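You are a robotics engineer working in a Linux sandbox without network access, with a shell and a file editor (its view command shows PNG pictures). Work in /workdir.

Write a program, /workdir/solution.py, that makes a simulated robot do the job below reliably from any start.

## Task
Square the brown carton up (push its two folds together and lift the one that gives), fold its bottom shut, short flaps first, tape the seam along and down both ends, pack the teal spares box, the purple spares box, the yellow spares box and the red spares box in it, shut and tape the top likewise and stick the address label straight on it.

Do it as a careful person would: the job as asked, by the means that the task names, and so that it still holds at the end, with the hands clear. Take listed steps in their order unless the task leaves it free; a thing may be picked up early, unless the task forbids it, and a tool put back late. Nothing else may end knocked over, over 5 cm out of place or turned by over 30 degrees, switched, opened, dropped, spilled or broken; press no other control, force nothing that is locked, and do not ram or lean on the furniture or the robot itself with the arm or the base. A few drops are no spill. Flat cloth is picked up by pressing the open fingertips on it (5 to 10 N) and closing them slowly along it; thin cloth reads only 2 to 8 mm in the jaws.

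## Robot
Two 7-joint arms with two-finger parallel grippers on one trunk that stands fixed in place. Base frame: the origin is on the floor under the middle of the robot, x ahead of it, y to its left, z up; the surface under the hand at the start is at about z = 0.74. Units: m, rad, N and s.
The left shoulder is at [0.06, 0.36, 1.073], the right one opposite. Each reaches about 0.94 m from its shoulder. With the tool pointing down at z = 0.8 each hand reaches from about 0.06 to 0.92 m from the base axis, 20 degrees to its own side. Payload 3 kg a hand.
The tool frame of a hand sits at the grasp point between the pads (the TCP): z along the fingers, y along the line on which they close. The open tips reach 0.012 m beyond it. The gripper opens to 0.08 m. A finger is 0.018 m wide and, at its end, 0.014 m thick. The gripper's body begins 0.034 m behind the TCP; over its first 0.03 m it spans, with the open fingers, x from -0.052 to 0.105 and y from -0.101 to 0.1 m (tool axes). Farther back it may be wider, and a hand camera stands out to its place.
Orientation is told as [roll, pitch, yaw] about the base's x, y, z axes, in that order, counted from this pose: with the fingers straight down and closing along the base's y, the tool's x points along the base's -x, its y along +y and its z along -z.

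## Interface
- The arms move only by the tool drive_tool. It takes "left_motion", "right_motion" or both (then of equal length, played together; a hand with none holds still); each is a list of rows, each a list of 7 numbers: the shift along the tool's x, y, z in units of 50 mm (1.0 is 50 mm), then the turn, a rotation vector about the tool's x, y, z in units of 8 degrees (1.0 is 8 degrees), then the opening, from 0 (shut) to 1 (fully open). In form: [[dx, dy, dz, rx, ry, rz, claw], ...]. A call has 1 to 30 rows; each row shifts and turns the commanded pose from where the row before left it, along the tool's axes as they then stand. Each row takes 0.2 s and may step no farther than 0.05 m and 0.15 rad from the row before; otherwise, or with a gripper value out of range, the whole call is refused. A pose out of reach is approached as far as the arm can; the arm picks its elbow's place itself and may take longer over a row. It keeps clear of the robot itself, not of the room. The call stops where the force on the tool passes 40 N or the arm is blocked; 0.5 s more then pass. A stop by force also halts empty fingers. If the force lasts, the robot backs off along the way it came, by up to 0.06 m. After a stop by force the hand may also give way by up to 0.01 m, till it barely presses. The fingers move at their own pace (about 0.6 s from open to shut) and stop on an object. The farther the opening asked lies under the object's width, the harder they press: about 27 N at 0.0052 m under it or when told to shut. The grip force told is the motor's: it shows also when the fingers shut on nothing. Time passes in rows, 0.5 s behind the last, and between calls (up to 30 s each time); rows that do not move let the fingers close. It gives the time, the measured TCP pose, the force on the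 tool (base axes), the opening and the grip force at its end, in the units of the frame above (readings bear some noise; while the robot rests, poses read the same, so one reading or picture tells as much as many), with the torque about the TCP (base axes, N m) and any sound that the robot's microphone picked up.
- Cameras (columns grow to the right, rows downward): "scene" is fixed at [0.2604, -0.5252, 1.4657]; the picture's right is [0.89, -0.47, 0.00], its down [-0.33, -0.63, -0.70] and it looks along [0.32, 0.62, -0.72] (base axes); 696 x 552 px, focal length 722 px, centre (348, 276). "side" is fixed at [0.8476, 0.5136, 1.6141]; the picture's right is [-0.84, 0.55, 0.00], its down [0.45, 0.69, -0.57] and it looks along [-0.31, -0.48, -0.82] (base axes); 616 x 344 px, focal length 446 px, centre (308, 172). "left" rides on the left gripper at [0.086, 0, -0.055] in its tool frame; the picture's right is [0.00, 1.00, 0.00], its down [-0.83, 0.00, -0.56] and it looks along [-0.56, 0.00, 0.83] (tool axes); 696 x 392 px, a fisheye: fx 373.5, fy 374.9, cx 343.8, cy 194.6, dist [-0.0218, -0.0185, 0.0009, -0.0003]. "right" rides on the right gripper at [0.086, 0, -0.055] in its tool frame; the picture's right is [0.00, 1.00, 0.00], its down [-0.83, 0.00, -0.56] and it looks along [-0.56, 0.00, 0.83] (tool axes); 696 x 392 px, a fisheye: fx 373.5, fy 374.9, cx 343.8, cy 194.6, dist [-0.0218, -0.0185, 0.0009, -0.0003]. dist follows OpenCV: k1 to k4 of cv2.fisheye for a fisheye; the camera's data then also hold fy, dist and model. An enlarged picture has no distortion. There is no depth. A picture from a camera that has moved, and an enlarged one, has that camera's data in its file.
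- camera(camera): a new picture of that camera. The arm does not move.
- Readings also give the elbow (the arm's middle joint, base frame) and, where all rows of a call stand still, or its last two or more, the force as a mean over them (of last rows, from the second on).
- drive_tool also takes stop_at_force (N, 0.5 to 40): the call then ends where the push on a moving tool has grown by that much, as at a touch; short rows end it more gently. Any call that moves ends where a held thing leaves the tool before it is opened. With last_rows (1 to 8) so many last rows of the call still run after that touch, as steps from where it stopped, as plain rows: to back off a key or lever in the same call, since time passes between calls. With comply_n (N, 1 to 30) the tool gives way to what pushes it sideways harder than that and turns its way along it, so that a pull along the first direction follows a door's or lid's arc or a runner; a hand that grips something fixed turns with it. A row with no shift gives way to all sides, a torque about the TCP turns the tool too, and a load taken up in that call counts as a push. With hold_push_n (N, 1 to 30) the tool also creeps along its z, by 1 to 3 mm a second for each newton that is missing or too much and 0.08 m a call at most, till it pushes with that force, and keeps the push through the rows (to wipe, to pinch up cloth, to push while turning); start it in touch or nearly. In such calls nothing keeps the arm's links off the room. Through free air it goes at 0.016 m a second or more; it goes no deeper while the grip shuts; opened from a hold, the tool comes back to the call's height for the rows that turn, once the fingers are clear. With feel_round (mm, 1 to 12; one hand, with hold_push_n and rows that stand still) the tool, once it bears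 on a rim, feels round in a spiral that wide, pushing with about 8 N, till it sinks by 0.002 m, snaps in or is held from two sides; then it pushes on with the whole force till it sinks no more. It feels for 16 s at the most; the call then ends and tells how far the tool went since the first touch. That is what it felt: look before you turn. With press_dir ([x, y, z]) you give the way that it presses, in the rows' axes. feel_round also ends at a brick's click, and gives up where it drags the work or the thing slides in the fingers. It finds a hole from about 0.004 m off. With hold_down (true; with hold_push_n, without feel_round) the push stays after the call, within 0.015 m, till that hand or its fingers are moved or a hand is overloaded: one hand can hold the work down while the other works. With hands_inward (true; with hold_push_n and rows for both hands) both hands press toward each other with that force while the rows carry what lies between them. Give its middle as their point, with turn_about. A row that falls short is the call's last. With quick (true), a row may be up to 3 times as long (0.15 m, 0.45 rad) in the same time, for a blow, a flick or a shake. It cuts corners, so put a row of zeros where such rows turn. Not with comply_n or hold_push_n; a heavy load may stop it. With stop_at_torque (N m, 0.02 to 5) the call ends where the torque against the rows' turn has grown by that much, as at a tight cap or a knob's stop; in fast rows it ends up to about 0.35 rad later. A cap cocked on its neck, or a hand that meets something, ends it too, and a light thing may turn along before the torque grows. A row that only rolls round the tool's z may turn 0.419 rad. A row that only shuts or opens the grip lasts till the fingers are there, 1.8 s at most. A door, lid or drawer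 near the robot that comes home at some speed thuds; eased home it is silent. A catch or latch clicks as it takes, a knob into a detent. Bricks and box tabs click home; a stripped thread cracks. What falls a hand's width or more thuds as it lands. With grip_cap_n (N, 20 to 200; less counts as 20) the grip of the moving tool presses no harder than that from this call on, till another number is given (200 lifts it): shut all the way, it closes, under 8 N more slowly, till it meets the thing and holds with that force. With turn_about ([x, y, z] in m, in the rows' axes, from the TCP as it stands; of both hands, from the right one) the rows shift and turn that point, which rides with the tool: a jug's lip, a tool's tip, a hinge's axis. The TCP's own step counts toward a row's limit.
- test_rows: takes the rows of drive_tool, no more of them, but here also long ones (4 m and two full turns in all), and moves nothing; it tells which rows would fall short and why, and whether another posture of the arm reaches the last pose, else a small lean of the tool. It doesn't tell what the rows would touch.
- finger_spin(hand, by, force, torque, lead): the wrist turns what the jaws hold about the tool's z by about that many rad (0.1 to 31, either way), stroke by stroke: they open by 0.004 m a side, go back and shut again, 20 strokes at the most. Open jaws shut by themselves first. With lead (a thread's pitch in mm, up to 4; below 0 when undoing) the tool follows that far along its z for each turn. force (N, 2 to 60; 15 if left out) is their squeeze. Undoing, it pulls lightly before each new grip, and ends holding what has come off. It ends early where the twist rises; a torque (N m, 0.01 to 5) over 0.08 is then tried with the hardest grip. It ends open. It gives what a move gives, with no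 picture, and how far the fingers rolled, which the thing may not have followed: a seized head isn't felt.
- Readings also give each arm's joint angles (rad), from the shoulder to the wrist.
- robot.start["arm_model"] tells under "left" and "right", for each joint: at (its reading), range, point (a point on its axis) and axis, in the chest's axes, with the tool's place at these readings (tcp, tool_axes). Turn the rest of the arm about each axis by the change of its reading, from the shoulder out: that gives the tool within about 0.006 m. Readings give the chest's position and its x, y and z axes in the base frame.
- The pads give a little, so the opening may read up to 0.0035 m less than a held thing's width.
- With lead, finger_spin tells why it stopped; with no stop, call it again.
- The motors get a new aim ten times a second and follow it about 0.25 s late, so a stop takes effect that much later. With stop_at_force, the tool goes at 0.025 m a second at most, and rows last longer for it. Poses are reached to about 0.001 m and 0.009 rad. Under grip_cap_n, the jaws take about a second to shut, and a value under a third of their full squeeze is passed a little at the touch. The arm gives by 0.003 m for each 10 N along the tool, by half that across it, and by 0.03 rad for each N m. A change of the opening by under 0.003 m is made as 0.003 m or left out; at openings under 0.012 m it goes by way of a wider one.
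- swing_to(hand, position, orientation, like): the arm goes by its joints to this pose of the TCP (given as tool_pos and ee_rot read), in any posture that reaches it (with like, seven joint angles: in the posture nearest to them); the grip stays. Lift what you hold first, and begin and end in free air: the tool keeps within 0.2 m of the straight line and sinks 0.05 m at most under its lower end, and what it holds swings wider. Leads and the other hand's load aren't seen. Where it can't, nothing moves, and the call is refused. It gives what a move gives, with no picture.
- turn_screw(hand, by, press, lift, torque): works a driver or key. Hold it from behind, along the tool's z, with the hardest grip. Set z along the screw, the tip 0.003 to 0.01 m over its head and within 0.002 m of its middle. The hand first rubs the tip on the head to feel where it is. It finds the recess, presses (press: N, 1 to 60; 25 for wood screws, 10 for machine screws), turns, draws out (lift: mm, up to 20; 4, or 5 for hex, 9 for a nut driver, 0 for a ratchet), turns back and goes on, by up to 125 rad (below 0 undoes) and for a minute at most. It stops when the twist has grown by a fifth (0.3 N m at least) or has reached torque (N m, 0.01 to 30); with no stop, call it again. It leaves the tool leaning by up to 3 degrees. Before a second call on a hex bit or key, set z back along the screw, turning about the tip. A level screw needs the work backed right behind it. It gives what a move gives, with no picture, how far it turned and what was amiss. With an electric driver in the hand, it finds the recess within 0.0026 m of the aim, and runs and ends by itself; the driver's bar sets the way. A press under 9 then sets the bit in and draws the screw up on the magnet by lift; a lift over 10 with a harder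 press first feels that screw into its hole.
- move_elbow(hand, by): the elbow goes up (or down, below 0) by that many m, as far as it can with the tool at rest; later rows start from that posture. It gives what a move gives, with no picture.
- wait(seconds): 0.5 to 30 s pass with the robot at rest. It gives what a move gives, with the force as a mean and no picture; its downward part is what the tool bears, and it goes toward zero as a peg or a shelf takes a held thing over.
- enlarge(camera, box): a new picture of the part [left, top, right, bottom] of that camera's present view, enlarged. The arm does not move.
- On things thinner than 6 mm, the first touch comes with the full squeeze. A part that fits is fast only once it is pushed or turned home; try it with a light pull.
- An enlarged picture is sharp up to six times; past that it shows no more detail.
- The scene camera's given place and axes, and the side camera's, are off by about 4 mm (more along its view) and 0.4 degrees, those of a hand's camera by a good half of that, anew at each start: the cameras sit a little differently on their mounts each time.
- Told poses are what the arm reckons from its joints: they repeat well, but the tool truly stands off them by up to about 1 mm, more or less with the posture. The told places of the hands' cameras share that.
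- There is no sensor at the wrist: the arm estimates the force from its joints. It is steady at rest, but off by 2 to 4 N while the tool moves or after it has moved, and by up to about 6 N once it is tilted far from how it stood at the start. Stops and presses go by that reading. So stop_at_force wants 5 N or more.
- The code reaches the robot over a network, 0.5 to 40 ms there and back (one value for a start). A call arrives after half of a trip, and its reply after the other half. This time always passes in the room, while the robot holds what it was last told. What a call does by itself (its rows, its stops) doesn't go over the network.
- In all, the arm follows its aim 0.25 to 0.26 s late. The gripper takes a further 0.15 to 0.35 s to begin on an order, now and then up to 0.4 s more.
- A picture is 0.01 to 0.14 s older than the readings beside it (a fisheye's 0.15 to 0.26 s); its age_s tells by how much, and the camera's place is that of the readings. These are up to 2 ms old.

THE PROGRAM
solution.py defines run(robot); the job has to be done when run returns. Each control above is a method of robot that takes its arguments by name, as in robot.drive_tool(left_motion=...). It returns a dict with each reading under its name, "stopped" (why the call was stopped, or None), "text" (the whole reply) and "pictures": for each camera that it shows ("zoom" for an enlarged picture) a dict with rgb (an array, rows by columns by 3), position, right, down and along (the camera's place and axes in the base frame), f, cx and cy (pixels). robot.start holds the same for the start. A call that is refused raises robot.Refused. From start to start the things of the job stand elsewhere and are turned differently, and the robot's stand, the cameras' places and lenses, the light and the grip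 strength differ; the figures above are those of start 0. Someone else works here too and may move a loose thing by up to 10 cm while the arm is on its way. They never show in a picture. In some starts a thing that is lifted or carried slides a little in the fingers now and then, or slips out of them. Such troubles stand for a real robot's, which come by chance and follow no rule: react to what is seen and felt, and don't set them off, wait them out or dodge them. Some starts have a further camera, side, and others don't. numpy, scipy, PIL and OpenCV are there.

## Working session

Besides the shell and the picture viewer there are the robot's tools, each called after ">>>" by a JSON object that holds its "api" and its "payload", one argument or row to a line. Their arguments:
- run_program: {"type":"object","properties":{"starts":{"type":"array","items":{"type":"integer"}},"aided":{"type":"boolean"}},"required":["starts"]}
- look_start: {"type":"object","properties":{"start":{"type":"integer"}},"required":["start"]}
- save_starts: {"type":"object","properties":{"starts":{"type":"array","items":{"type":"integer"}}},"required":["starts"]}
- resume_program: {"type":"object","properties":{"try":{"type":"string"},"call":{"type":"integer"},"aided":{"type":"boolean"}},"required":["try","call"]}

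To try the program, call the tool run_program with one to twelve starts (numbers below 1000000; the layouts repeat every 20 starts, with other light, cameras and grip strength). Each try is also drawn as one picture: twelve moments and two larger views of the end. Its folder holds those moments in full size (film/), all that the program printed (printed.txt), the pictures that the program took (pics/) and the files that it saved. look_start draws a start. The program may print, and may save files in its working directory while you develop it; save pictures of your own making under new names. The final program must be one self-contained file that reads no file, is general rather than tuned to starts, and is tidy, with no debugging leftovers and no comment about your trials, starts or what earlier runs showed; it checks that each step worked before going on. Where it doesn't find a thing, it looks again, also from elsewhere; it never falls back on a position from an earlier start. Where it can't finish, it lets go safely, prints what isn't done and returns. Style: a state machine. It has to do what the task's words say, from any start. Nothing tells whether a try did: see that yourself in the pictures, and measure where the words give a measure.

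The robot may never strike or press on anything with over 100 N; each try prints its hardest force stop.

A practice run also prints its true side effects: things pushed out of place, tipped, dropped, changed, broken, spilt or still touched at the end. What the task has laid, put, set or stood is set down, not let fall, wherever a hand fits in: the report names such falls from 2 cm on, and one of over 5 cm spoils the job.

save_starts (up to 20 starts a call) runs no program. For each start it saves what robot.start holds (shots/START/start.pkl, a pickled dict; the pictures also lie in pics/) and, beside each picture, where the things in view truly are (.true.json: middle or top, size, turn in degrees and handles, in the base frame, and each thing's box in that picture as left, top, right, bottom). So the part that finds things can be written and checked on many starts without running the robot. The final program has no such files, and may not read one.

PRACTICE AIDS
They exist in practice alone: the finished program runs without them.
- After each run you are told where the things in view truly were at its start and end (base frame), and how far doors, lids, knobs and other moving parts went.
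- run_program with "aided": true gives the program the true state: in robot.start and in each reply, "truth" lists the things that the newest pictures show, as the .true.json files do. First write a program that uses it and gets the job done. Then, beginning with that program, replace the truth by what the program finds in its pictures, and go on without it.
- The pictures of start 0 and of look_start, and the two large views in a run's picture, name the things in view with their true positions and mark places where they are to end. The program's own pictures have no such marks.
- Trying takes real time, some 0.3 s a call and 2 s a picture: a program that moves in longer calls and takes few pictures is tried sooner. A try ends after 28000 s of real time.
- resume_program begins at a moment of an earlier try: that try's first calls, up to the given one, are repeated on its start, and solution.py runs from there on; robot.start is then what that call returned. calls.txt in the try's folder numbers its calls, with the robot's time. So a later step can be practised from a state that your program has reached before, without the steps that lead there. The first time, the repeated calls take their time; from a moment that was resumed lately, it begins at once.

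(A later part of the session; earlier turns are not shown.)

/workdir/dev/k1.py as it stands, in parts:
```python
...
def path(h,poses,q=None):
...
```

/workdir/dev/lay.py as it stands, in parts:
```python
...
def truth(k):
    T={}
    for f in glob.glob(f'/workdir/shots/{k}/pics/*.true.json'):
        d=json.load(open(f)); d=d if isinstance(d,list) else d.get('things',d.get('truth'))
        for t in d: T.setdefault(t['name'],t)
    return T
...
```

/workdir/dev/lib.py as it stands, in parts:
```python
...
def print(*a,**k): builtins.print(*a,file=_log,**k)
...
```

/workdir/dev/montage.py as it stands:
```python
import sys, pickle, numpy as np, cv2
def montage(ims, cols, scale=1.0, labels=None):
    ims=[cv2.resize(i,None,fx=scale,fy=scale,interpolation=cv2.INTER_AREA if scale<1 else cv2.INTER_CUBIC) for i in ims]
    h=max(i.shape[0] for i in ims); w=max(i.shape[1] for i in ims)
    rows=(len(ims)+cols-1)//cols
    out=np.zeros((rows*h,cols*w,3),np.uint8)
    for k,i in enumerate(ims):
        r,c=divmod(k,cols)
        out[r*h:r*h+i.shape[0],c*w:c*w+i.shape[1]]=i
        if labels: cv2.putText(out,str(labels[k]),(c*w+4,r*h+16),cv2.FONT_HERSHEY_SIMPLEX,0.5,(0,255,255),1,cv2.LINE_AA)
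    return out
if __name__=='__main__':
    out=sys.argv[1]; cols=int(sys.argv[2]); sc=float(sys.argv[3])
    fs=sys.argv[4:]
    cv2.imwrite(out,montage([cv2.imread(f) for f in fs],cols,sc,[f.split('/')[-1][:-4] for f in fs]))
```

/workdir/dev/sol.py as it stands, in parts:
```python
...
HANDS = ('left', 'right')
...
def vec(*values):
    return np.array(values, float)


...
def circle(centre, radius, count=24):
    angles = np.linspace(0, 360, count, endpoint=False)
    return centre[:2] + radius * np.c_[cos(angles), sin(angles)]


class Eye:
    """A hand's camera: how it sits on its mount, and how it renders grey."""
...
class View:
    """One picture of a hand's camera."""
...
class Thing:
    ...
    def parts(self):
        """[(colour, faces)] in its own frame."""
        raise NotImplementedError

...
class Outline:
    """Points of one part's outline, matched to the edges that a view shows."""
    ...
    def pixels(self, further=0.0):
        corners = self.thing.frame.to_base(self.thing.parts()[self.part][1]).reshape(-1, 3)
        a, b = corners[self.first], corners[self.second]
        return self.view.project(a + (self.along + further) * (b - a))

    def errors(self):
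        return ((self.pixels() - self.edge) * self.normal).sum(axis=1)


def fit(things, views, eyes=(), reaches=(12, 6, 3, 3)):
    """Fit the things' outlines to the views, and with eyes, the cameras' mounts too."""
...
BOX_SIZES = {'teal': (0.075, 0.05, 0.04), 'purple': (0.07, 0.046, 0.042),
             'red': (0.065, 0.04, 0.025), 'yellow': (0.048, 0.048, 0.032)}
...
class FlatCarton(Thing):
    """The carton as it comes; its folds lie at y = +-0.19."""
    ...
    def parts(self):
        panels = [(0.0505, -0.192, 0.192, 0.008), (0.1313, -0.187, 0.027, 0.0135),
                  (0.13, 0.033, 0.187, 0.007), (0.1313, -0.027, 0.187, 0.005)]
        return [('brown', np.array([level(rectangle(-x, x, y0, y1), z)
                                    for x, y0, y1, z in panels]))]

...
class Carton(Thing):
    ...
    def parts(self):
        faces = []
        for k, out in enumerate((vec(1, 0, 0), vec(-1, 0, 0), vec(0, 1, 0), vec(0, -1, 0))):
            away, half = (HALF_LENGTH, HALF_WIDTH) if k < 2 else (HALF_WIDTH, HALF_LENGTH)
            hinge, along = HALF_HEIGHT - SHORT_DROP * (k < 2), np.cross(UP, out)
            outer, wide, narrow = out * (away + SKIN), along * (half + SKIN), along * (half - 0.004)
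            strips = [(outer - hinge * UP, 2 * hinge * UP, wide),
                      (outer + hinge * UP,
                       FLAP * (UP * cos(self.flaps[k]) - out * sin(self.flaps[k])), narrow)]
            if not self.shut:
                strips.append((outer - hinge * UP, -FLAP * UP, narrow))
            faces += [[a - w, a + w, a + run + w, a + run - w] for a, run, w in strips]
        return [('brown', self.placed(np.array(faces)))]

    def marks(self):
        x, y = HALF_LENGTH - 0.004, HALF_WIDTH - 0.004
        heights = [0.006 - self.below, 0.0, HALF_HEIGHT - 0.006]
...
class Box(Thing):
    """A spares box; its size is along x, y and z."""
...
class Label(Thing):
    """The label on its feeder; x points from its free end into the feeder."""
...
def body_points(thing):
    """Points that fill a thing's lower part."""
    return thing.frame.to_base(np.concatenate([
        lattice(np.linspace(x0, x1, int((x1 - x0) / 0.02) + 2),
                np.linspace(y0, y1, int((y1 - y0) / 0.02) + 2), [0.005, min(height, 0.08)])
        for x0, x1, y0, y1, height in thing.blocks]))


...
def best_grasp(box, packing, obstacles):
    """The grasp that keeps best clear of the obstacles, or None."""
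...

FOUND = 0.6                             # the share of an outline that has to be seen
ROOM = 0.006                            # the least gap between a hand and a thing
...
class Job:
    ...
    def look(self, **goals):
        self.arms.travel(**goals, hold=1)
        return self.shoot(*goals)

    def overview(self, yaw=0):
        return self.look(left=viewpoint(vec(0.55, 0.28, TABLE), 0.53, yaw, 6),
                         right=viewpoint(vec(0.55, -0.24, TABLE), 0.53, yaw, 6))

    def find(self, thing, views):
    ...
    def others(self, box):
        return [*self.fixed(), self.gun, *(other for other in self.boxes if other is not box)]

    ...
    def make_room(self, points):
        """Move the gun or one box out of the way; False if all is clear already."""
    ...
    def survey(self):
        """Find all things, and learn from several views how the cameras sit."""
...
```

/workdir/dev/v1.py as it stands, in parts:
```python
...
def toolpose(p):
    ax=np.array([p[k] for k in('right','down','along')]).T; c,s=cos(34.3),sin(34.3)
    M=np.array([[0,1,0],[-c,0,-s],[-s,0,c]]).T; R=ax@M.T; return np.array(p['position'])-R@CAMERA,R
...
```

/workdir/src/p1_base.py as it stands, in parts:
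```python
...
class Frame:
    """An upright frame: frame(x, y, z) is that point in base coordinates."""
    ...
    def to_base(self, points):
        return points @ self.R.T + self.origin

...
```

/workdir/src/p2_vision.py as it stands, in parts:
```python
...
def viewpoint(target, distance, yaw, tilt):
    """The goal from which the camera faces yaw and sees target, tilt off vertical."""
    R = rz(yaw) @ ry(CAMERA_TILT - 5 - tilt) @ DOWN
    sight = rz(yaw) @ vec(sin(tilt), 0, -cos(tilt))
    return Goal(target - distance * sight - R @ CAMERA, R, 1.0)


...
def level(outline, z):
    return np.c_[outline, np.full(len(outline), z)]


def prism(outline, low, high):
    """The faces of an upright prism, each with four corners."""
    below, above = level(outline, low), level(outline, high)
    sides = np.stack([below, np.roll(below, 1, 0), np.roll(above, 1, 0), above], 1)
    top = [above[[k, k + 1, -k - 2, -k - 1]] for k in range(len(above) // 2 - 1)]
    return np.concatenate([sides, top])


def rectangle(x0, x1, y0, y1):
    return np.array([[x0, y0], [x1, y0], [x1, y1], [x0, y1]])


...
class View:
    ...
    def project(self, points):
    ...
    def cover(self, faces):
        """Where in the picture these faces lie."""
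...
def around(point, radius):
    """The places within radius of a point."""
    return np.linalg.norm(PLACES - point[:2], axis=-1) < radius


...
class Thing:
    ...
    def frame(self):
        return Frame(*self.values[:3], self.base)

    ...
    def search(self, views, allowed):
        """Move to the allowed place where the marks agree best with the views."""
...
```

```bash
cd /workdir && sed -n 300,600p src/p5_job.py
```

```text
            return self.clear
        if distance:
            self.slide_flat(target)
            return self.clear
        return self.square

    def square(self):
        """Push the two folds together, lift the one that gives, and bend it past square."""
        arms = self.arms
        arms.travel(*squaring_approach(self.carton.frame)[0], hold=1)
        if not self.still_there(self.carton, self.shoot(*HANDS)):
            return self.clear
        flat = self.carton.frame
        arms.settle(*HANDS)
        arms.both(squaring_approach(flat)[1:2])
        if arms.both(squaring_approach(flat)[2:], step=0.01, hold=1, touch=12):
            raise Trouble('the fingers came down on something')
        arms.both(squaring_arc(flat, [2]), step=0.003, hold=1)
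        arms.both(squaring_arc(flat, np.linspace(2, 20, 13)[1:]), hold=2)
        arms.both(squaring_arc(flat, np.linspace(20, OVERBEND, 27)[1:]), hold=2)
        arms.wait(25)
        arms.wait(20)
        arms.both(squaring_lay_down(flat), hold=2)
        arms.both(squaring_release(flat)[:1], step=0.004, hold=2)
        arms.both(squaring_release(flat)[1:], step=0.02)
        return self.stand_up

    def turn_over(self, turn, end):
        """Take the carton between both hands and set it down a quarter turn on."""
        arms, start = self.arms, self.carton
        arms.travel(*pair(over_side, start))
        arms.both([turn.at(start, 0, 0.025, 0.08, max(turn.swing, -20)), turn.at(start, 0, 0.025, 0.06)])
        if arms.both([turn.at(start, 0, 0.025)], step=0.02, hold=1, touch=12):
            raise Trouble('the hands met something beside the carton')
        arms.both([turn.at(start, 0, 0.003)], step=0.01, hold=2)
        free = arms.force('left') - arms.force('right')
        arms.both([turn.at(start, 0, -0.005)], step=0.002, hold=2)
        squeeze = (arms.force('left') - arms.force('right') - free) @ start.frame.R[:, 1] / 2
        if abs(squeeze) < 2:
            raise Trouble('the carton is not between the hands')
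        arms.both(turn.carry(start, end, -0.005), step=0.015, hold=1)
        arms.both([turn.at(end, 90, -0.005)], step=0.003, hold=2)
        arms.both([turn.at(end, 90, 0.025), turn.at(end, 90, 0.03, 0.06)], step=0.012)
        arms.both([pair(over_side, end)])
        arms.rest(*HANDS)

    def stand_up(self):
        """Stand the squared carton on its open top."""
        inverted = self.stages(self.place)[0]
        frame = self.carton.frame
        which, _ = self.look_at_carton(Carton(frame, lying=True, shut=False), inverted,
                                       FlatCarton(*frame.origin[:2], frame.yaw))
        if which == 2:
            return self.clear
        self.done = 1
        if which == 0:
            self.turn_over(STAND_UP, inverted)
            self.carton = inverted
        return self.spread

    def spread(self):
        """Bend the long flaps outward, out of the way of the short ones."""
        shut = self.carton.shut
        self.look_at_carton(Carton(self.carton.frame, lying=False, shut=shut))
        arms, top = self.arms, self.carton.top
        arms.travel(*pair(in_long_flap, top, 0, 0.01, 0.05))
        angles = np.linspace(-10, -38 if shut else -30, 3)
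        arms.both([pair(in_long_flap, top, 0, 0.012)]
                  + [pair(in_long_flap, top, angle) for angle in angles], step=0.01, hold=3)
        arms.both([pair(in_long_flap, top, -5, 0.004, above) for above in (0, 0.05)], step=0.02)
        return self.pack if shut else self.fold_short

    def fold_short(self):
        """Fold the short flaps in, well past level, so that they stay down."""
        shut = self.carton.shut
        self.look_at_carton(Carton(self.carton.frame, False, shut, long=-12))
        arms, top = self.arms, self.carton.top
        arms.travel(*pair(on_short_flap, top, 0, 0.012, 0.05))
        arms.both([pair(on_short_flap, top, 0, 0.012)], step=0.02)
        arms.both([pair(on_short_flap, top, a) for a in np.linspace(0, 150, 17)[1:]],
                  step=0.012, hold=2)
        arms.wait(20)
        arms.both([pair(on_short_flap, top, a) for a in np.linspace(150, 70, 10)[1:]], step=0.012)
        arms.both([pair(on_short_flap, top, 70, 0, 0.08)])
        return self.fold_long

    def fold_long(self):
        """Fold the long flaps down over the short ones."""
        shut = self.carton.shut
        self.look_at_carton(Carton(self.carton.frame, False, shut, short=80, long=-12))
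        arms, top = self.arms, self.carton.top
        arms.travel(*pair(on_long_flap, top, -20, 0.014, 0.05))
        arms.both([pair(on_long_flap, top, -20, 0.012)]
                  + [pair(on_long_flap, top, a) for a in np.linspace(-20, 91, 16)],
                  step=0.012, hold=2)
        arms.wait(20)
        arms.both([pair(on_long_flap, top, 91, 0, 0.08)], step=0.01)
        return self.tape

    def tape(self):
        """Tape the seam from the far end to the near one while the left hand holds it shut."""
        arms, shut = self.arms, self.carton.shut
        self.look_at_carton(Carton(self.carton.frame, False, shut, short=85, long=50))
        self.done = 5 if shut else 2
        arms.rest(*HANDS)
        self.take_gun()
        top = self.carton.top.moved(z=SKIN)
        flat_hand = top.R @ ry(-10) @ DOWN
        arms.travel(left=Goal(top(-0.03, 0, 0.09), flat_hand, 0.7))
        arms.go('left', Goal(top(-0.03, 0, 0.05)))
        arms.go('left', Goal(top(-0.03, 0, 0.007)), step=0.006, hold=2)
        arms.go('right', [arms.shifted('right', 0.24 * UP), gun_at(top, 0.06, 0.04, 10, y=-0.18)])
        self.check_hold('right', 0.023)
        self.tape_far_end(top)
        leaning_hand = top.R @ leaning(1, 27, -90)
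        beside = top(0, 0.06) - leaning_hand @ FINGER_EDGE
        arms.go('left', [Goal(top(-0.05, 0, 0.05)), Goal(top(-0.04, 0.12, 0.08)),
                         Goal(beside + 0.03 * UP, leaning_hand, 1.0)])
        arms.go('left', Goal(beside - 0.008 * UP), step=0.008, hold=2)
        self.tape_near_end(top)
        arms.move(arms.shifted('left', 0.1 * UP), arms.shifted('right', 0.1 * UP))
        arms.go('right', Goal(vec(0.45, -0.35, 1.08), self.held[1].R))
        self.put_down(*self.held)
        arms.rest(*HANDS)
        return self.check_tape

    def roll(self, top, path, step=0.008):
        """Take the roller along a path of (x, z, slant) over the seam."""
        self.arms.go('right', [gun_at(top, *place) for place in path], step=step, turn=3.5, hold=2)

    def roller_push(self, normal, free_torque):
        """The push on the roller along a normal, from the torque about the TCP."""
        lever = np.cross(self.arms.pose('right')[1] @ DOWN @ (ROLLER - HANDLE), normal)
        return (self.arms.torque('right') - free_torque) @ lever / (lever @ lever)

    def tape_far_end(self, top):
        """Press the tape's end onto the far wall and roll up over the edge."""
        arms, r = self.arms, ROLLER_RADIUS
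        wall, slant = HALF_LENGTH + SKIN, -8
        arms.go('right', [gun_at(top, 0.15, 0.03, 0, y=-0.05), gun_at(top, 0.15, -0.03, slant)])
        self.roll(top, [(wall + r + 0.006, -TAPE_LEG, slant)])
        free, x = arms.torque('right'), wall + r - 0.005
        for _ in range(5):
            self.roll(top, [(x, -TAPE_LEG, slant)], step=0.004)
            push = self.roller_push(top.R[:, 0], free)
            if push > 4.3:
                break
            x -= min(0.004, (5.2 - push) / 600)
        else:
            raise Trouble('the roller does not meet the far wall')
        self.roll(top, [(x, z, slant) for z in np.linspace(-TAPE_LEG, 0, 9)[1:]])
        self.roll(top, [(x - 0.002, 0.006, slant), (wall - 0.002, r - 0.002, slant),
                        (wall - 0.012, r - 0.003, slant), (wall - 0.025, r - 0.006, slant),
                        (0.07, r - 0.006, -5)])

    def tape_near_end(self, top):
        """Roll along the seam and down the near wall, and cut the tape there."""
        arms, r = self.arms, ROLLER_RADIUS
        wall, slant = -HALF_LENGTH - SKIN, 62
        self.roll(top, [(0, r - 0.006, 15), (-0.06, r - 0.006, 42), (wall + 0.01, r - 0.006, slant)])
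        self.roll(top, [(wall - 0.004, r - 0.004, slant), (wall - 0.011, 0.005, slant),
                        (wall - r - 0.001, -0.004, slant)])
        self.roll(top, [(wall - r + 0.006, -0.008, slant)], step=0.004)
        self.roll(top, [(wall - r + 0.006, -TAPE_LEG, slant)])
        self.roll(top, [(wall - r + 0.001, -TAPE_LEG, slant)])
        arms.heard = ''
        for depth in (-0.006, -0.003, 0.0, 0.002, 0.004, 0.006, 0.008):
            arms.go('right', gun_at(top, wall + depth, 0.026 - TAPE_LEG, 36, point=BLADE),
                    step=0.004, turn=3.5, hold=2)
            if 'snap' in arms.heard:
                break
        else:
            raise Trouble('the tape was not cut')
        arms.go('right', arms.shifted('right', -0.03 * top.R[:, 0]), step=0.01)

    def check_tape(self):
        """See that the flaps stay shut and the tape runs along the seam and down both ends."""
        shut = self.carton.shut
        self.look_at_carton(Carton(self.carton.frame, False, shut, short=90, long=90))
        top = self.carton.top.moved(z=SKIN)
        self.look(**{hand: viewpoint(top(s * 0.1, 0, -0.02), 0.3, top.yaw - s * 90 - 60, 35)
                     for hand, s in SIDE.items()})
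        self.done = 6 if shut else 3
        return self.stick_label if shut else self.lay_down

    def lay_down(self):
        """Turn the carton onto its side."""
        _, lying, _ = self.stages(self.place)
        self.arms.rest(*HANDS)
        self.turn_over(LAY_DOWN, lying)
        self.carton = lying
        return self.set_upright

    def set_upright(self):
        """Turn the carton onto its taped bottom."""
        upright = Carton(self.place, lying=False, shut=True)
        self.look_at_carton(Carton(self.carton.frame, lying=True, shut=True))
        self.arms.rest(*HANDS)
        self.turn_over(SET_UPRIGHT, upright)
        self.carton = upright
        return self.spread

    def pack(self):
        """Set the next box onto the lower of the two piles in the carton."""
        arms = self.arms
        if not self.boxes:
            self.done = 4
            return self.fold_short
        self.look_at_carton(Carton(self.carton.frame, False, True, long=-14))
        self.locate(*self.boxes)
        arms.rest('right')
        box, frame = self.boxes[0], self.carton.frame
        grasp = self.take_box(box, True, [self.carton, *self.others(box)])
        side = min(self.piles, key=self.piles.get)
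        R = frame.R @ rz(side * 90) @ ry(PACKING_TILT) @ DOWN
        depth = max(self.piles[side] + box.size[2] - 0.001, TABLE + 0.057)
        inside = Goal(at_height(frame(0, side * 0.021), depth), R, 0.0)
        arms.travel(left=inside._replace(p=at_height(inside.p, 1.0)), hold=1)
        self.check_hold('left', box.size[1])
        self.shoot('left')
        arms.settle('left')
        arms.go('left', Goal(at_height(inside.p, 0.9)), step=0.02)
        arms.go('left', inside, step=0.008, hold=2, touch=12)
        if arms.pose('left')[0][2] > depth + 0.01:
            arms.go('left', Goal(at_height(inside.p, 1.0)), step=0.02)
            raise Trouble(f'the {box.colour} box does not go in')
        arms.go('left', Goal(grip=(box.size[1] + 0.012) / OPENING), hold=3)
        self.held = None
        arms.go('left', Goal(at_height(inside.p, 1.0)), step=0.02, hold=1)
        self.shoot('left')
        self.piles[side] += box.size[2]
        self.boxes.remove(box)
        return self.pack

    def stick_label(self):
        """Peel the label off its feeder, lay it beside the seam and press it on."""
        arms, label = self.arms, self.label
        arms.rest(*HANDS)
        view = viewpoint(label.frame(z=FEEDER_HEIGHT), 0.24, label.frame.yaw, 15)
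        if not self.find(label, self.look(left=view)):
            self.locate(label)
            raise Trouble('the label has moved')
        first, before, under, pinch = label_pinch(label)
        upright = pinching(label.frame.yaw, 90)
        arms.travel(left=Goal(first.p + 0.08 * UP, upright, first.grip))
        arms.go('left', first, hold=1)
        arms.settle('left')
        arms.go('left', [before, under], step=0.01, hold=2)
        arms.go('left', pinch, step=0.004, hold=2)
        arms.go('left', Goal(grip=0.0), hold=4)
        arms.go('left', [Goal(pinch.p + label.frame.R @ vec(x, 0, z)) for x, z in
                         ((0.005, 0.02), (0.022, 0.05), (0.04, 0.08), (0.04, 0.13))], step=0.008, hold=2)
        self.shoot('left')
        spot = self.carton.top.moved(y=LABEL_OFFSET, z=SKIN)
        arms.go('left', [Goal(arms.aim['left'][0] + vec(-0.03, 0, 0.06), upright),
                         Goal(spot(-0.01, 0, 0.16), pinching(spot.yaw, 90)),
                         Goal(spot(-0.005, 0, 0.12), pinching(spot.yaw, 45))], hold=2)
        self.shoot('left')
        arms.go('left', [Goal(spot(x, 0, z), pinching(spot.yaw, steep)) for x, z, steep in
                         ((-0.005, 0.085, 45), (-0.015, 0.07, 45), (-0.026, 0.052, 46),
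                          (-0.034, 0.038, 48))], step=0.005, hold=2)
        self.shoot('left')
        R = spot.R @ rx(10) @ ry(22) @ rz(170) @ DOWN
        touching = spot(0.046, 0, 0.009 * sin(22) + 0.014 * sin(10)) - TIP * R[:, 2]
        away = Goal(spot(0.13, -0.12, 0.13), rz(160) @ DOWN, 0.0)
        arms.travel(right=away)
        arms.go('right', [Goal(spot(0.1, 0, 0.06), R), Goal(touching + 0.02 * UP)], hold=1)
        arms.go('right', Goal(touching - 0.004 * UP), step=0.004, hold=2)
        arms.go('left', Goal(spot(-0.03, 0, 0.04), grip=0.15), hold=3)
        arms.go('left', Goal(spot(-0.065, 0, 0.045)), step=0.003, hold=2)
        arms.go('left', Goal(spot(-0.104, 0.02, 0.1)))
        arms.go('right', [Goal(spot(0.06, 0, 0.05)), away])
        arms.rest('right')
        arms.travel(left=Goal(spot(0.04, 0, 0.04), spot.R @ DOWN, 0.0))
        for x in (0.04, 0.0, -0.04):
            arms.go('left', [Goal(spot(x, 0, 0.03)), Goal(spot(x, 0, TIP - 0.004))], step=0.006, hold=2)
            arms.go('left', Goal(spot(x, 0, 0.04)), step=0.01)
        return self.finish

    def finish(self):
        """See that the label sticks, and leave the gun where it was found."""
        top = self.carton.top
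        self.look(left=viewpoint(top(), 0.3, top.yaw, 10))
        self.done = 7
        self.locate(self.gun)
        if np.linalg.norm(self.gun.frame() - self.gun_home.frame()) > 0.015:
            self.take_gun()
            self.put_down('right', on_handle(self.gun_home))
        self.arms.rest(*HANDS)
        return None


def run(robot):
    Job(robot).run()
```

```bash
cd /workdir && cat dev/L dev/m.py dev/v1.py | head -90; dev/L 72 | tail -50; ls runs/072_start19 | head -100 | tr '\n' ' '
```

```text
#!/bin/bash
n=${1:-$(ls /workdir/runs | tail -1 | cut -c1-3)}; n=$(printf %03d $((10#$n)))
for d in /workdir/runs/${n}_*; do echo "== $d"; cat $d/log.txt; done
import sys,glob,cv2,argparse,json
sys.path.insert(0,'/workdir/dev')
from montage import montage
ap=argparse.ArgumentParser(); ap.add_argument('run'); ap.add_argument('pat',nargs='*',default=['*']); ap.add_argument('-c',type=int,default=3); ap.add_argument('-s',type=float,default=0.7); ap.add_argument('-a',type=int,default=0); ap.add_argument('-b',type=int,default=None); ap.add_argument('-d',default='pics'); ap.add_argument('-o',default='m')
a=ap.parse_args()
d=sorted(glob.glob('/workdir/runs/*'))[-1] if a.run=='L' else glob.glob(f'/workdir/runs/{int(a.run):03d}_*')[0]
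fs=sorted(set(f for p in a.pat for f in glob.glob(f'{d}/{a.d}/*{p}*') if f.endswith(('.png','.jpg')) and not f.split('/')[-1].startswith('000_')))[a.a:a.b]
def rd(f):
    i=cv2.imread(f)
    try:
        if json.load(open(f[:-4]+'.json'))['down'][2]>0: i=i[::-1,::-1].copy()
    except Exception: pass
    return i
cv2.imwrite(f'/workdir/v/{a.o}.png',montage([rd(f) for f in fs],min(a.c,len(fs)),a.s,[f.split('/')[-1][:-4] for f in fs])); print(d,len(fs))
import sys,pickle,time; sys.path.insert(0,'/workdir/dev')
from sol import *
from lay import truth
np.set_printoptions(precision=4,suppress=True,linewidth=200)
def toolpose(p):
    ax=np.array([p[k] for k in('right','down','along')]).T; c,s=cos(34.3),sin(34.3)
    M=np.array([[0,1,0],[-c,0,-s],[-s,0,c]]).T; R=ax@M.T; return np.array(p['position'])-R@CAMERA,R
def draw(v,things):
    im=cv2.resize(v.picture['rgb'][...,::-1],None,fx=2,fy=2,interpolation=cv2.INTER_CUBIC); im[cv2.resize(v.open,None,fx=2,fy=2)<.5]//=2
    for t in things:
        for k in range(len(t.parts())):
            o=Outline(t,k,v,3)
            if len(o.edge):
                for a,e in zip(o.pixels(),o.errors()): cv2.circle(im,tuple(np.round(a*2+.5).astype(int)),1,(0,255,0) if abs(e)<.7 else (0,0,255) if e>0 else (255,0,0),-1)
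    return im[::-1,::-1]
def err(t,T):
    if isinstance(t,FlatCarton): c=T['brown carton']; yaw=c['yaw']+90; P=vec(*c['centre'])+rz(yaw)@vec(0,-.08,0); per=360; n='flat'
    elif isinstance(t,Box): c=T[t.colour+' spares box']; yaw=c['yaw']+90; P=vec(*c['centre']); per=90 if t.colour=='yellow' else 180; n=t.colour[:2]
    elif isinstance(t,Label): c=T['address label']; yaw=c['yaw']+90; P=vec(*c['centre']); per=360; n='lab'
    else: c=T['red tape gun']; yaw=c['yaw']; P=vec(*c['centre']); per=360; n='gun'
    d=(t.values[:2]-P[:2])*1000
    return f'{n} {d[0]:+.1f} {d[1]:+.1f} {wrap(t.values[2]-yaw,per):+.1f} s{t.support:.2f}'
if __name__=='__main__':
  Gun.shape=tuple((d,0.003) for d in Gun.dims)
  for k in (1,2,4,9,15):
    pics,T=pickle.load(open(f'runs/071_start{k}/survey.pkl','rb')); T={**truth(k),**T}
    t0=time.time(); eyes={h:Eye() for h in HANDS}; views=[View(p,eyes[h],toolpose(p),.08) for h,p in pics]
    things=[FlatCarton(),Label(),Gun()]+[Box(c,s) for c,s in BOX_SIZES.items()]
    sc=[t.search(views,*((vec(.57,.3),.36) if isinstance(t,Box) else ())) for t in things]; t1=time.time()
    print(k,'coarse',np.round(sc,2),' | '.join(err(t,T)[:-6] for t in things))
    fit(things,views,eyes.values(),(12,8,5,3,3)); print('  fit',' | '.join(err(t,T) for t in things),f'{t1-t0:.1f}s {time.time()-t1:.1f}s')
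    print('  ',*[np.round(e.values*[1e3,1e3,1e3,1,1,1],2) for e in eyes.values()],things[2].values[3:])
    if k==4: cv2.imwrite('v/m.png',np.vstack([draw(views[i],things) for i in (1,4)]))
== /workdir/runs/072_start19
[0|0s] survey
     9 find Gun[0.601 -0.438] [10.5] s0.66 err[-2.7 3.1 0.5]
     place [0.535 -0.09] [-0.4 1.7 4.2 0.1 -0.0 0.3] [-0.5 1.2 -3.9 -0.0 0.1 -0.0] Leaflet[0.88 -0.135] [-0.1] s0.97
[9|14s] clear
     12 MISS red[0.762 0.077] [75.3] s0.60
[15|24s] square
     19 near FlatCarton[0.573 -0.115] [0.1] s0.75
[29|103s] stand_up
     33 find Carton/Lo[0.574 -0.109] [0.0 3.0 -1.0 1.0 0.0 1.0] s0.81 err[-0.1 -6.1] z0.853 yaw -90.0 lw=87 bw=93
     33 MISS Carton/So[0.535 -0.09] [27.0 0.0 0.0 0.0 0.0 0.0] s0.39
     33 MISS FlatCarton[0.573 -0.115] [0.1] s0.26
[43|145s] spread
     46 find Carton/So[0.538 -0.089] [28.0 3.0 -1.0 1.0 -1.0 1.0] s0.75 err[0.1 0.2] z0.871 yaw -152.0 bw=92 rw=88 lw=88 ft=2
[49|157s] fold_short
     52 find Carton/So[0.535 -0.089] [28.0 3.0 -1.0 1.0 -9.0 -9.0] s0.78 err[-0.5 0.9] z0.871 yaw -152.0 bb=-11 fb=-11 bw=92 lw=88 rw=88 bt=1 ft=1
[58|193s] fold_long
     61 find Carton/So[0.532 -0.088] [27.0 3.0 77.0 81.0 -10.0 -10.0] s0.81 err[-0.4 1.1] z0.871 yaw -153.0 bb=-12 fb=-11 rb=83 lb=90 bw=92 lw=88 rw=88 bt=1
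[65|227s] tape
     68 find Carton/So[0.531 -0.086] [27.0 1.0 85.0 85.0 53.0 51.0] s0.93 err[0.1 1.6] z0.871 yaw -153.0 fb=51 bb=51 lb=90 rb=88 bw=90 lw=90 rw=90 ft=1 bt=1
     71 find Gun[0.603 -0.438] [10.6] s0.72 err[-0.7 2.9 0.6]
     73 near Gun[0.604 -0.438] [10.5] s0.64 err[-0.5 2.8 0.5]
    99 tape_near_end:1402 drive_tool ['snap']  
[108|329s] check_tape
     111 find Carton/So[0.532 -0.086] [27.0 2.0 90.0 90.0 83.0 83.0] s0.93 err[0.1 1.2] z0.871 yaw -153.0 fb=90 bb=90 lb=90 rb=90 bw=90 lw=90 rw=90 ft=1 bt=1
[114|335s] lay_down
[125|369s] set_upright
     128 find Carton/Ls[0.536 -0.088] [7.0 -1.0 -1.0 -2.0 1.0 1.0] s0.76 err[-0.2 2.0] z0.853 yaw -83.0 rw=90 rb=90 bt=1 fb=90 bw=90 bb=90 lb=90
[139|407s] spread
     142 find Carton/Ss[0.535 -0.088] [27.0 1.0 -0.0 1.0 -1.0 1.0] s0.67 err[0.1 0.6] z0.792 yaw 27.0 bt=1 bw=90 rw=90 lw=90 rb=90 fb=90
[145|420s] pack
     148 find Carton/Ss[0.534 -0.086] [28.0 1.0 -1.0 0.0 -16.0 -14.0] s0.64 err[-0.3 1.0] z0.792 yaw 27.0 ft=-15 bt=-15 bw=90 rw=90 lw=90 rb=90 fb=90
     151 MISS red[0.762 0.077] [75.6] s0.60
     157 near teal[0.603 0.353] [78.7] s1.00 err[-0.6 1.1 -0.3]
    159 pick_up:1056 drive_tool  stopped in row 7 (left hand): the force on the tool changed by as much as was asked; the commanded p 
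!! pack: the fingers met something on the way down
[161|448s] pack
     164 find Carton/Ss[0.534 -0.087] [28.0 1.0 -1.0 1.0 -16.0 -14.0] s0.64 err[-0.2 1.0] z0.792 yaw 27.0 bt=-15 ft=-15 bw=90 lw=90 rw=90 lb=90 rb=90
     167 MISS red[0.763 0.078] [75.8] s0.60
!! pack: no room for the hand at the teal box
[173|468s] pack
     176 find Carton/Ss[0.534 -0.086] [28.0 1.0 -0.0 0.0 -16.0 -14.0] s0.66 err[-0.2 1.1] z0.792 yaw 27.0 ft=-15 bt=-15 bw=90 lw=90 rw=90 lb=90 rb=90
     179 find red[0.778 0.085] [-21.1] s0.70 err[14.9 8.6 82.9]
!! pack: no room for the hand at the teal box
[182|482s] pack
     185 find Carton/Ss[0.534 -0.087] [28.0 1.0 -0.0 0.0 -16.0 -14.0] s0.65 err[-0.2 0.5] z0.792 yaw 27.0 ft=-15 bt=-15 bw=90 rw=90 lw=90 rb=90 lb=90
     188 MISS red[0.778 0.085] [-21.1] s0.60
!! pack: no room for the hand at the teal box
!! Not done: pack the boxes, fold its top shut, tape its top, stick the label on
END done 3 {'pack': 4} 502s
calls.txt ck000.pkl ck009.pkl ck015.pkl ck029.pkl ck043.pkl ck049.pkl ck058.pkl ck065.pkl ck108.pkl ck114.pkl ck125.pkl ck139.pkl ck145.pkl ck161.pkl ck173.pkl ck182.pkl film film.png log.txt pics printed.txt solution.py trace.txt view002.pkl view003.pkl view005.pkl view006.pkl view008.pkl view009.pkl view011.pkl view012.pkl view014.pkl view015.pkl view018.pkl view019.pkl view032.pkl view033.pkl view045.pkl view046.pkl view051.pkl view052.pkl view060.pkl view061.pkl view067.pkl view068.pkl view071.pkl view073.pkl view110.pkl view111.pkl view113.pkl view114.pkl view127.pkl view128.pkl view141.pkl view142.pkl view147.pkl view148.pkl view150.pkl view151.pkl view153.pkl view154.pkl view157.pkl view163.pkl view164.pkl view166.pkl view167.pkl view169.pkl view170.pkl view175.pkl view176.pkl view178.pkl view179.pkl view184.pkl view185.pkl view187.pkl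 view188.pkl view190.pkl view191.pkl 
```

```bash
cd /workdir && cat > dev/w.py <<'EOF'
"""offline helpers: load saved views of a run"""
import sys,pickle,glob,time; sys.path.insert(0,'/workdir/dev')
from sol import *
np.set_printoptions(precision=4,suppress=True,linewidth=200)
def rundir(run,start=None): return sorted(glob.glob(f'/workdir/runs/{int(run):03d}_start{start if start is not None else "*"}'))[0]
def load(d,*ns):
    vs=[];T={}
    for n in ns:
        pic,mount,grey,pose,width,t=pickle.load(open(f'{d}/view{n:03d}.pkl','rb')); e=Eye(); e.values=mount; e.grey=grey
        vs.append(View(pic,e,pose,width)); T.update(t)
    return vs,T
def draw(v,things,k=1.5,flip=True):
    im=cv2.resize(v.picture['rgb'][...,::-1],None,fx=k,fy=k,interpolation=cv2.INTER_CUBIC); im[cv2.resize(v.open,im.shape[1::-1])<.5]//=2
    for t in things:
        for j in range(len(t.parts())):
            o=Outline(t,j,v,3)
            for a in getattr(o,'missing',[]): cv2.circle(im,tuple(np.round((a+.5)*k-.5).astype(int)),1,(255,0,255),-1)
            if len(o.edge):
                for a,e in zip(o.pixels(),o.errors()): cv2.circle(im,tuple(np.round((a+.5)*k-.5).astype(int)),1,(0,255,0) if abs(e)<1 else (0,0,255) if e>0 else (255,0,0),-1)
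    return im[::-1,::-1].copy() if flip and v.picture['down'][2]>0 else im
def save(ims,cols=2,name='m'):
    while len(ims)%cols: ims.append(ims[0]*0)
    cv2.imwrite(f'/workdir/v/{name}.png',np.vstack([np.hstack(ims[i:i+cols]) for i in range(0,len(ims),cols)]))
def ck(d,n): return pickle.load(open(f'{d}/ck{n:03d}.pkl','rb'))[1]
EOF
python3 - <<'EOF'
import sys; sys.path.insert(0,'/workdir/dev')
from w import *
d=rundir(72); J=ck(d,161)
vs,T=load(d,163,164,166,167)
save([draw(v,[J['carton']]+J['boxes'],1.2) for v in vs])
EOF
```

```text
(no output)
```

View /workdir/v/m.png

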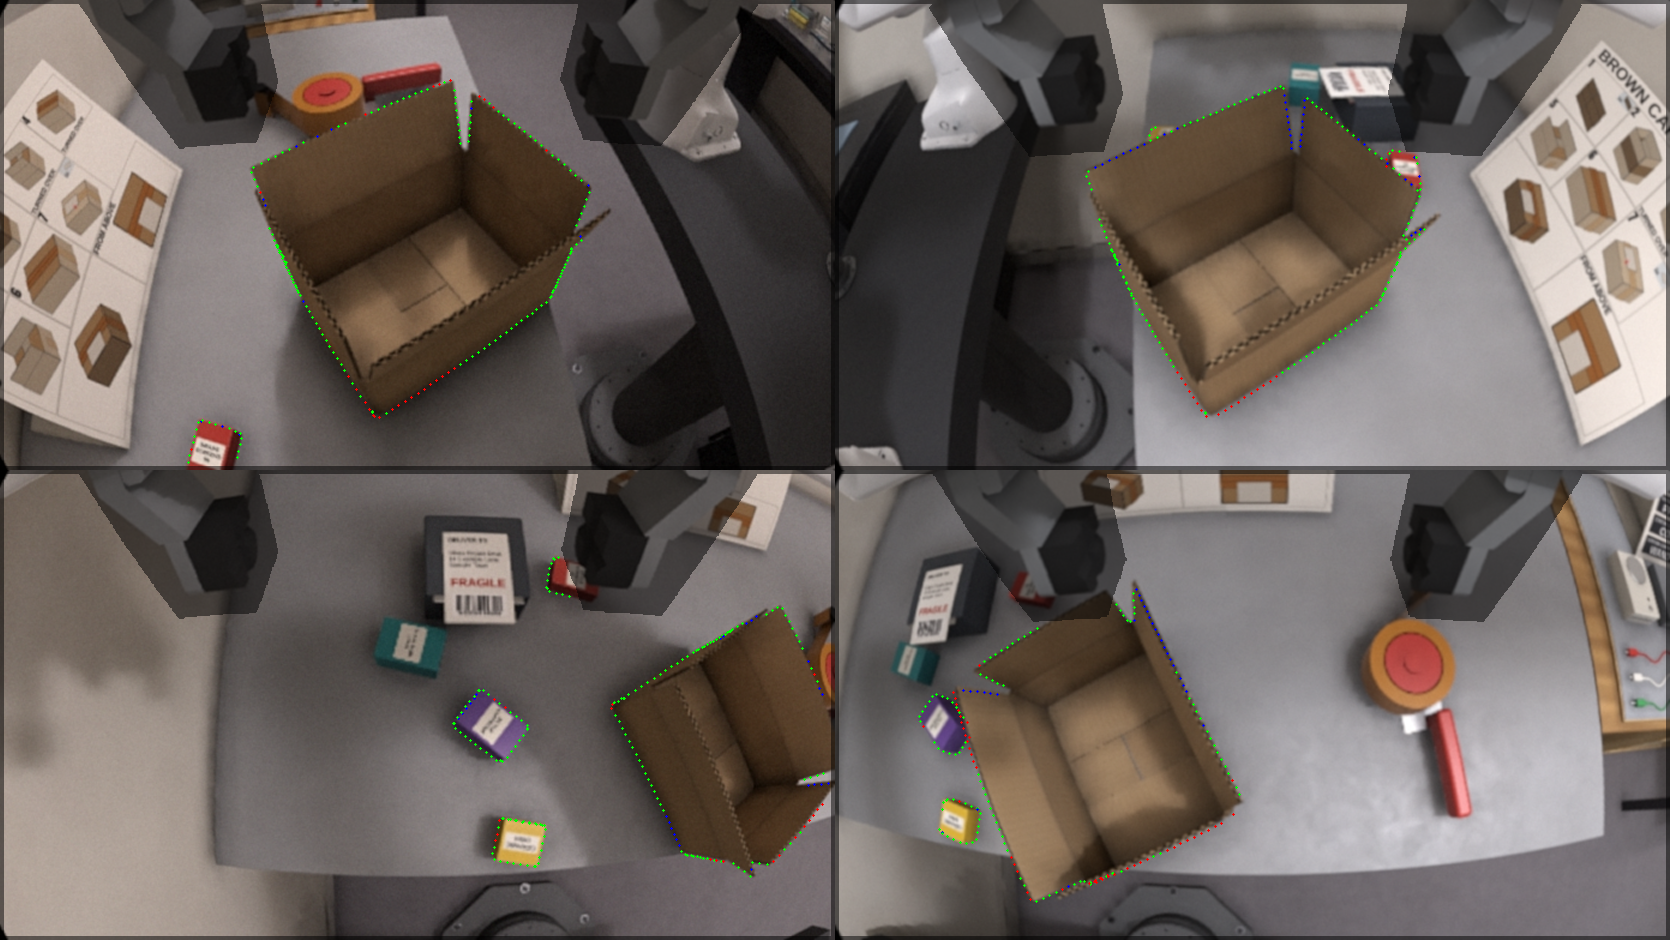

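```bash
cd /workdir && python3 - <<'EOF'
import re
s=open('src/p2_vision.py').read()
EOF
cat >> dev/w.py <<'EOF'
_oi=Outline.__init__
def draw2(v,things,k=2,box=None):
    im=cv2.resize(v.picture['rgb'][...,::-1],None,fx=k,fy=k,interpolation=cv2.INTER_CUBIC); im[cv2.resize(v.open,im.shape[1::-1])<.5]//=2
    for t in things:
        for c,f in t.parts():
            m=cv2.resize(v.cover(t.frame.to_base(f)),im.shape[1::-1],interpolation=cv2.INTER_LINEAR)>.5
            cs,_=cv2.findContours(m.astype(np.uint8),cv2.RETR_LIST,cv2.CHAIN_APPROX_NONE)
            for q in cs:
                for p in q[::4,0]: im[p[1],p[0]]=(0,255,0)
    if box is not None:
        c=(v.project(box[0])*k).astype(int); h=box[1]; im=cv2.copyMakeBorder(im,h,h,h,h,0)[c[1]:c[1]+2*h,c[0]:c[0]+2*h]
    return im[::-1,::-1].copy() if v.picture['down'][2]>0 else im
EOF
python3 - <<'EOF'
import sys; sys.path.insert(0,'/workdir/dev')
from w import *
d=rundir(72)
vs,T=load(d,71,73,3,6)
c=T['red tape gun']; print(c)
vs,T=load(d,71,73)
c=T['red tape gun']; g=Gun(*c['centre'][:2],c['yaw'])
save([draw2(v,[g],2.5,(g.frame(-0.01,0,.03),400)) for v in vs])
EOF
```

```text
{'name': 'red tape gun', 'centre': [0.604, -0.441, 0.769], 'size': [0.307, 0.125, 0.058], 'yaw': 10.0, 'tilt': 0, 'foot_top_z': [0.74, 0.798], 'handles': [[0.515, -0.474, 0.769]]}
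```

View /workdir/v/m.png

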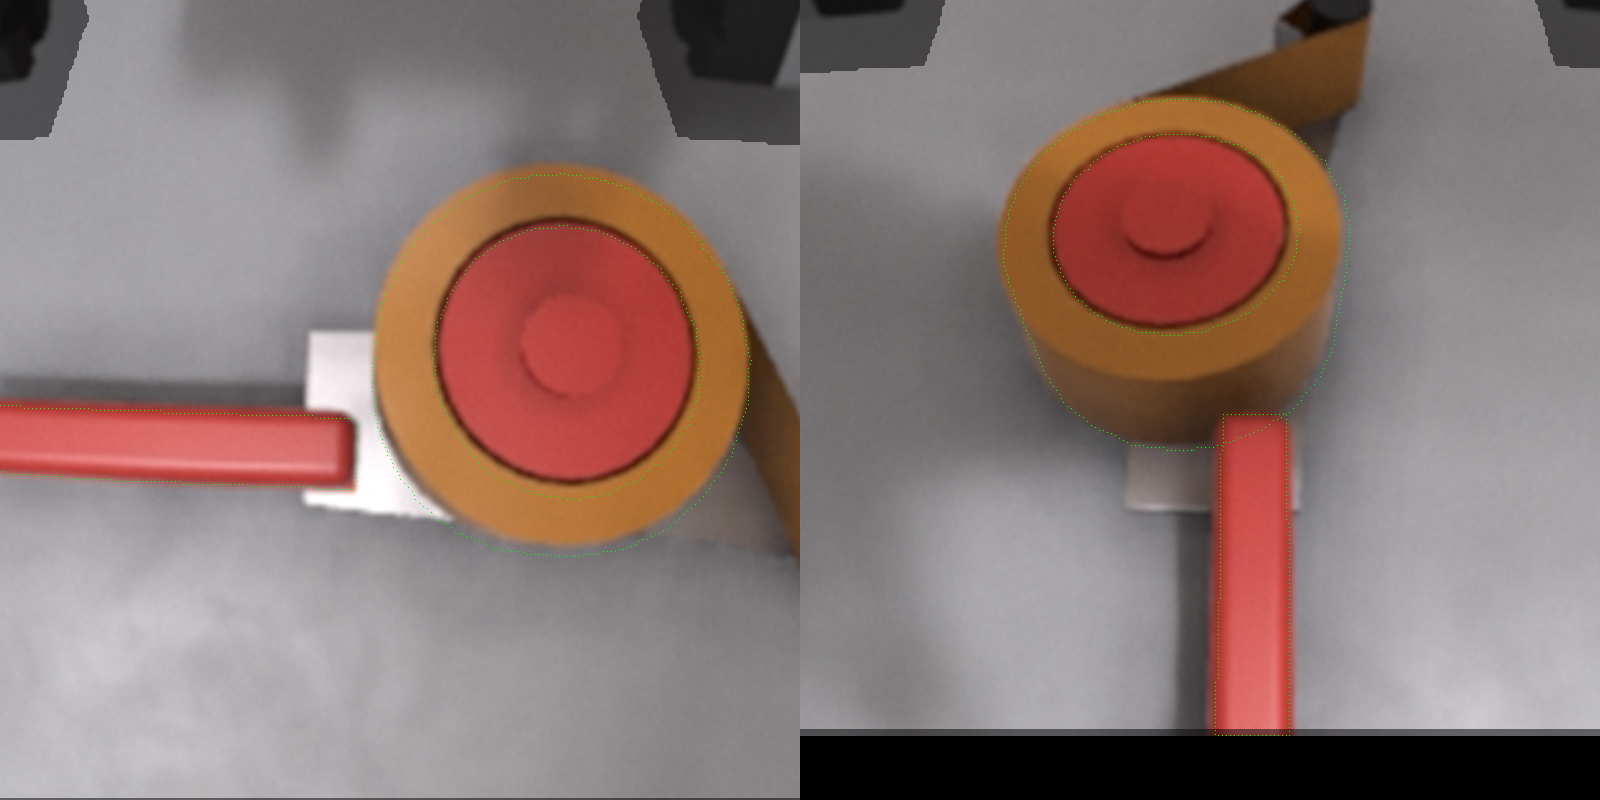

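```bash
cd /workdir && cat > dev/g1.py <<'EOF'
import sys; sys.path.insert(0,'/workdir/dev')
from w import *
from v1 import toolpose
from lay import truth
class G(Gun):
    shape=((0.037,.005),(0.008,.005),(0.0542,.003),(0.0382,.003),(0.009,.003),(0.0535,.002),(.0457,.002),(-.1522,.003))
    def parts(s):
        x,y,R,r,w,z,hz,x0=s.values[3:]; c=vec(x,y); h=-.017
        return [('orange', prism(circle(c,R), 0.005, z)),('red', level(circle(c,r), z)[None]),('red', prism(rectangle(x0, -0.0225, h - w, h + w), 0.058-hz, hz))]
def go(k,views,T,eyes=()):
    c=T['red tape gun']; g=G(*c['centre'][:2],c['yaw']); fit([g],views,eyes,(10,6,4,3,3))
    print(k,c['size'],np.round((g.values[:2]-c['centre'][:2])*1e3,1),round(g.values[2]-c['yaw'],1),np.round(g.values[3:]*1e3,1),round(g.support,2))
for k in (1,2,4,9,15):
    pics,T=pickle.load(open(f'runs/071_start{k}/survey.pkl','rb')); T={**truth(k),**T}
    eyes={h:Eye() for h in HANDS}; views=[View(p,eyes[h],toolpose(p),.08) for h,p in pics]
    things=[FlatCarton(),Label()]+[Box(c,s) for c,s in BOX_SIZES.items()]
    for t in things: t.search(views,around(vec(.57,.3),.36) if isinstance(t,Box) else around(vec(.5,0),3))
    fit(things,views,eyes.values(),(12,8,5,3,3))
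    go(k,views,T)
vs,T=load(rundir(72),71,73); go(19,vs,T)
print([truth(k)['red tape gun']['size'] for k in range(20)])
EOF
python3 dev/g1.py
```

```text
1 [0.307, 0.125, 0.058] [ 1.9 -0.2] -0.3 [  36.4    8.7   54.2   38.5    8.5   52.9   45.6 -152.5] 0.83
2 [0.307, 0.125, 0.058] [ 0.1 -0.1] 0.1 [  37.4    8.    54.5   38.7    8.7   53.1   45.  -154.3] 0.89
4 [0.307, 0.125, 0.058] [-0.9  0.6] 0.5 [  37.3    8.9   53.4   38.2    8.9   54.8   45.6 -151.2] 0.9
9 [0.307, 0.125, 0.058] [ 0.2 -1. ] 0.4 [  36.2    8.7   54.5   38.6    8.6   53.    45.5 -152.7] 0.8
15 [0.307, 0.125, 0.058] [1.3 1.3] 0.5 [  37.4    8.5   54.3   38.1    8.8   52.8   45.7 -151.8] 0.86
19 [0.307, 0.125, 0.058] [0.4 0.6] -0.1 [  35.2    9.9   53.4   35.3   10.8   57.5   44.3 -152.5] 0.82Traceback (most recent call last):
  File "/workdir/dev/g1.py", line 21, in <module>
    print([truth(k)['red tape gun']['size'] for k in range(20)])
           ~~~~~~~~^^^^^^^^^^^^^^^^
KeyError: 'red tape gun'
```

```bash
cd /workdir && cat > dev/ed.py <<'EOF'
def sub(f,*pairs):
    p='/workdir/src/'+[x for x in __import__('os').listdir('/workdir/src') if x.startswith(f'p{f}_')][0]; s=open(p).read()
    for a,b in zip(pairs[::2],pairs[1::2]):
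        assert s.count(a)==1,(s.count(a),a); s=s.replace(a,b)
    open(p,'w').write(s)
def between(f,a,b,new):
    p='/workdir/src/'+[x for x in __import__('os').listdir('/workdir/src') if x.startswith(f'p{f}_')][0]; s=open(p).read()
    assert s.count(a)==1,(s.count(a),a); i=s.index(a); j=s.index(b,i+1) if b else len(s); open(p,'w').write(s[:i]+new+s[j:])
EOF
python3 - <<'EOF'
import sys; sys.path.insert(0,'/workdir/dev')
from ed import *
sub(3,"""            faces += [[a - w, a + w, a + run + w, a + run - w] for a, run, w in strips]
""","""            faces += [[a - w, a + w, a + run + w, a + run - w] for a, run, w in strips]
        if self.shut:
            faces.append(level(rectangle(-HALF_LENGTH, HALF_LENGTH, -HALF_WIDTH, HALF_WIDTH),
                               -HALF_HEIGHT))
""")
sub(5,"FOUND = 0.6 ","FOUND = 0.55",
"""        return self.look(left=viewpoint(vec(0.55, 0.28, TABLE), 0.53, yaw, 6),
                         right=viewpoint(vec(0.55, -0.24, TABLE), 0.53, yaw, 6))
""","""        views = []
        for ahead, tilt in ((-0.06, 2), (0.13, 20)):
            views += self.look(**{
                hand: viewpoint(Frame(0.55, s * 0.26, yaw)(ahead), 0.53 / cos(tilt), yaw, tilt)
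                for hand, s in SIDE.items()})
        return views
""",
"""        box, frame = self.boxes[0], self.carton.frame
""","""        box, frame = self.boxes[0], self.carton.frame
        if best_grasp(box, True, [self.carton, *self.others(box)]) is None:
            self.make_room(body_points(self.carton))
            return self.pack
""")
EOF
dev/S "ck='/workdir/runs/072_start19/ck161.pkl'"
```

```text
(no output)
```

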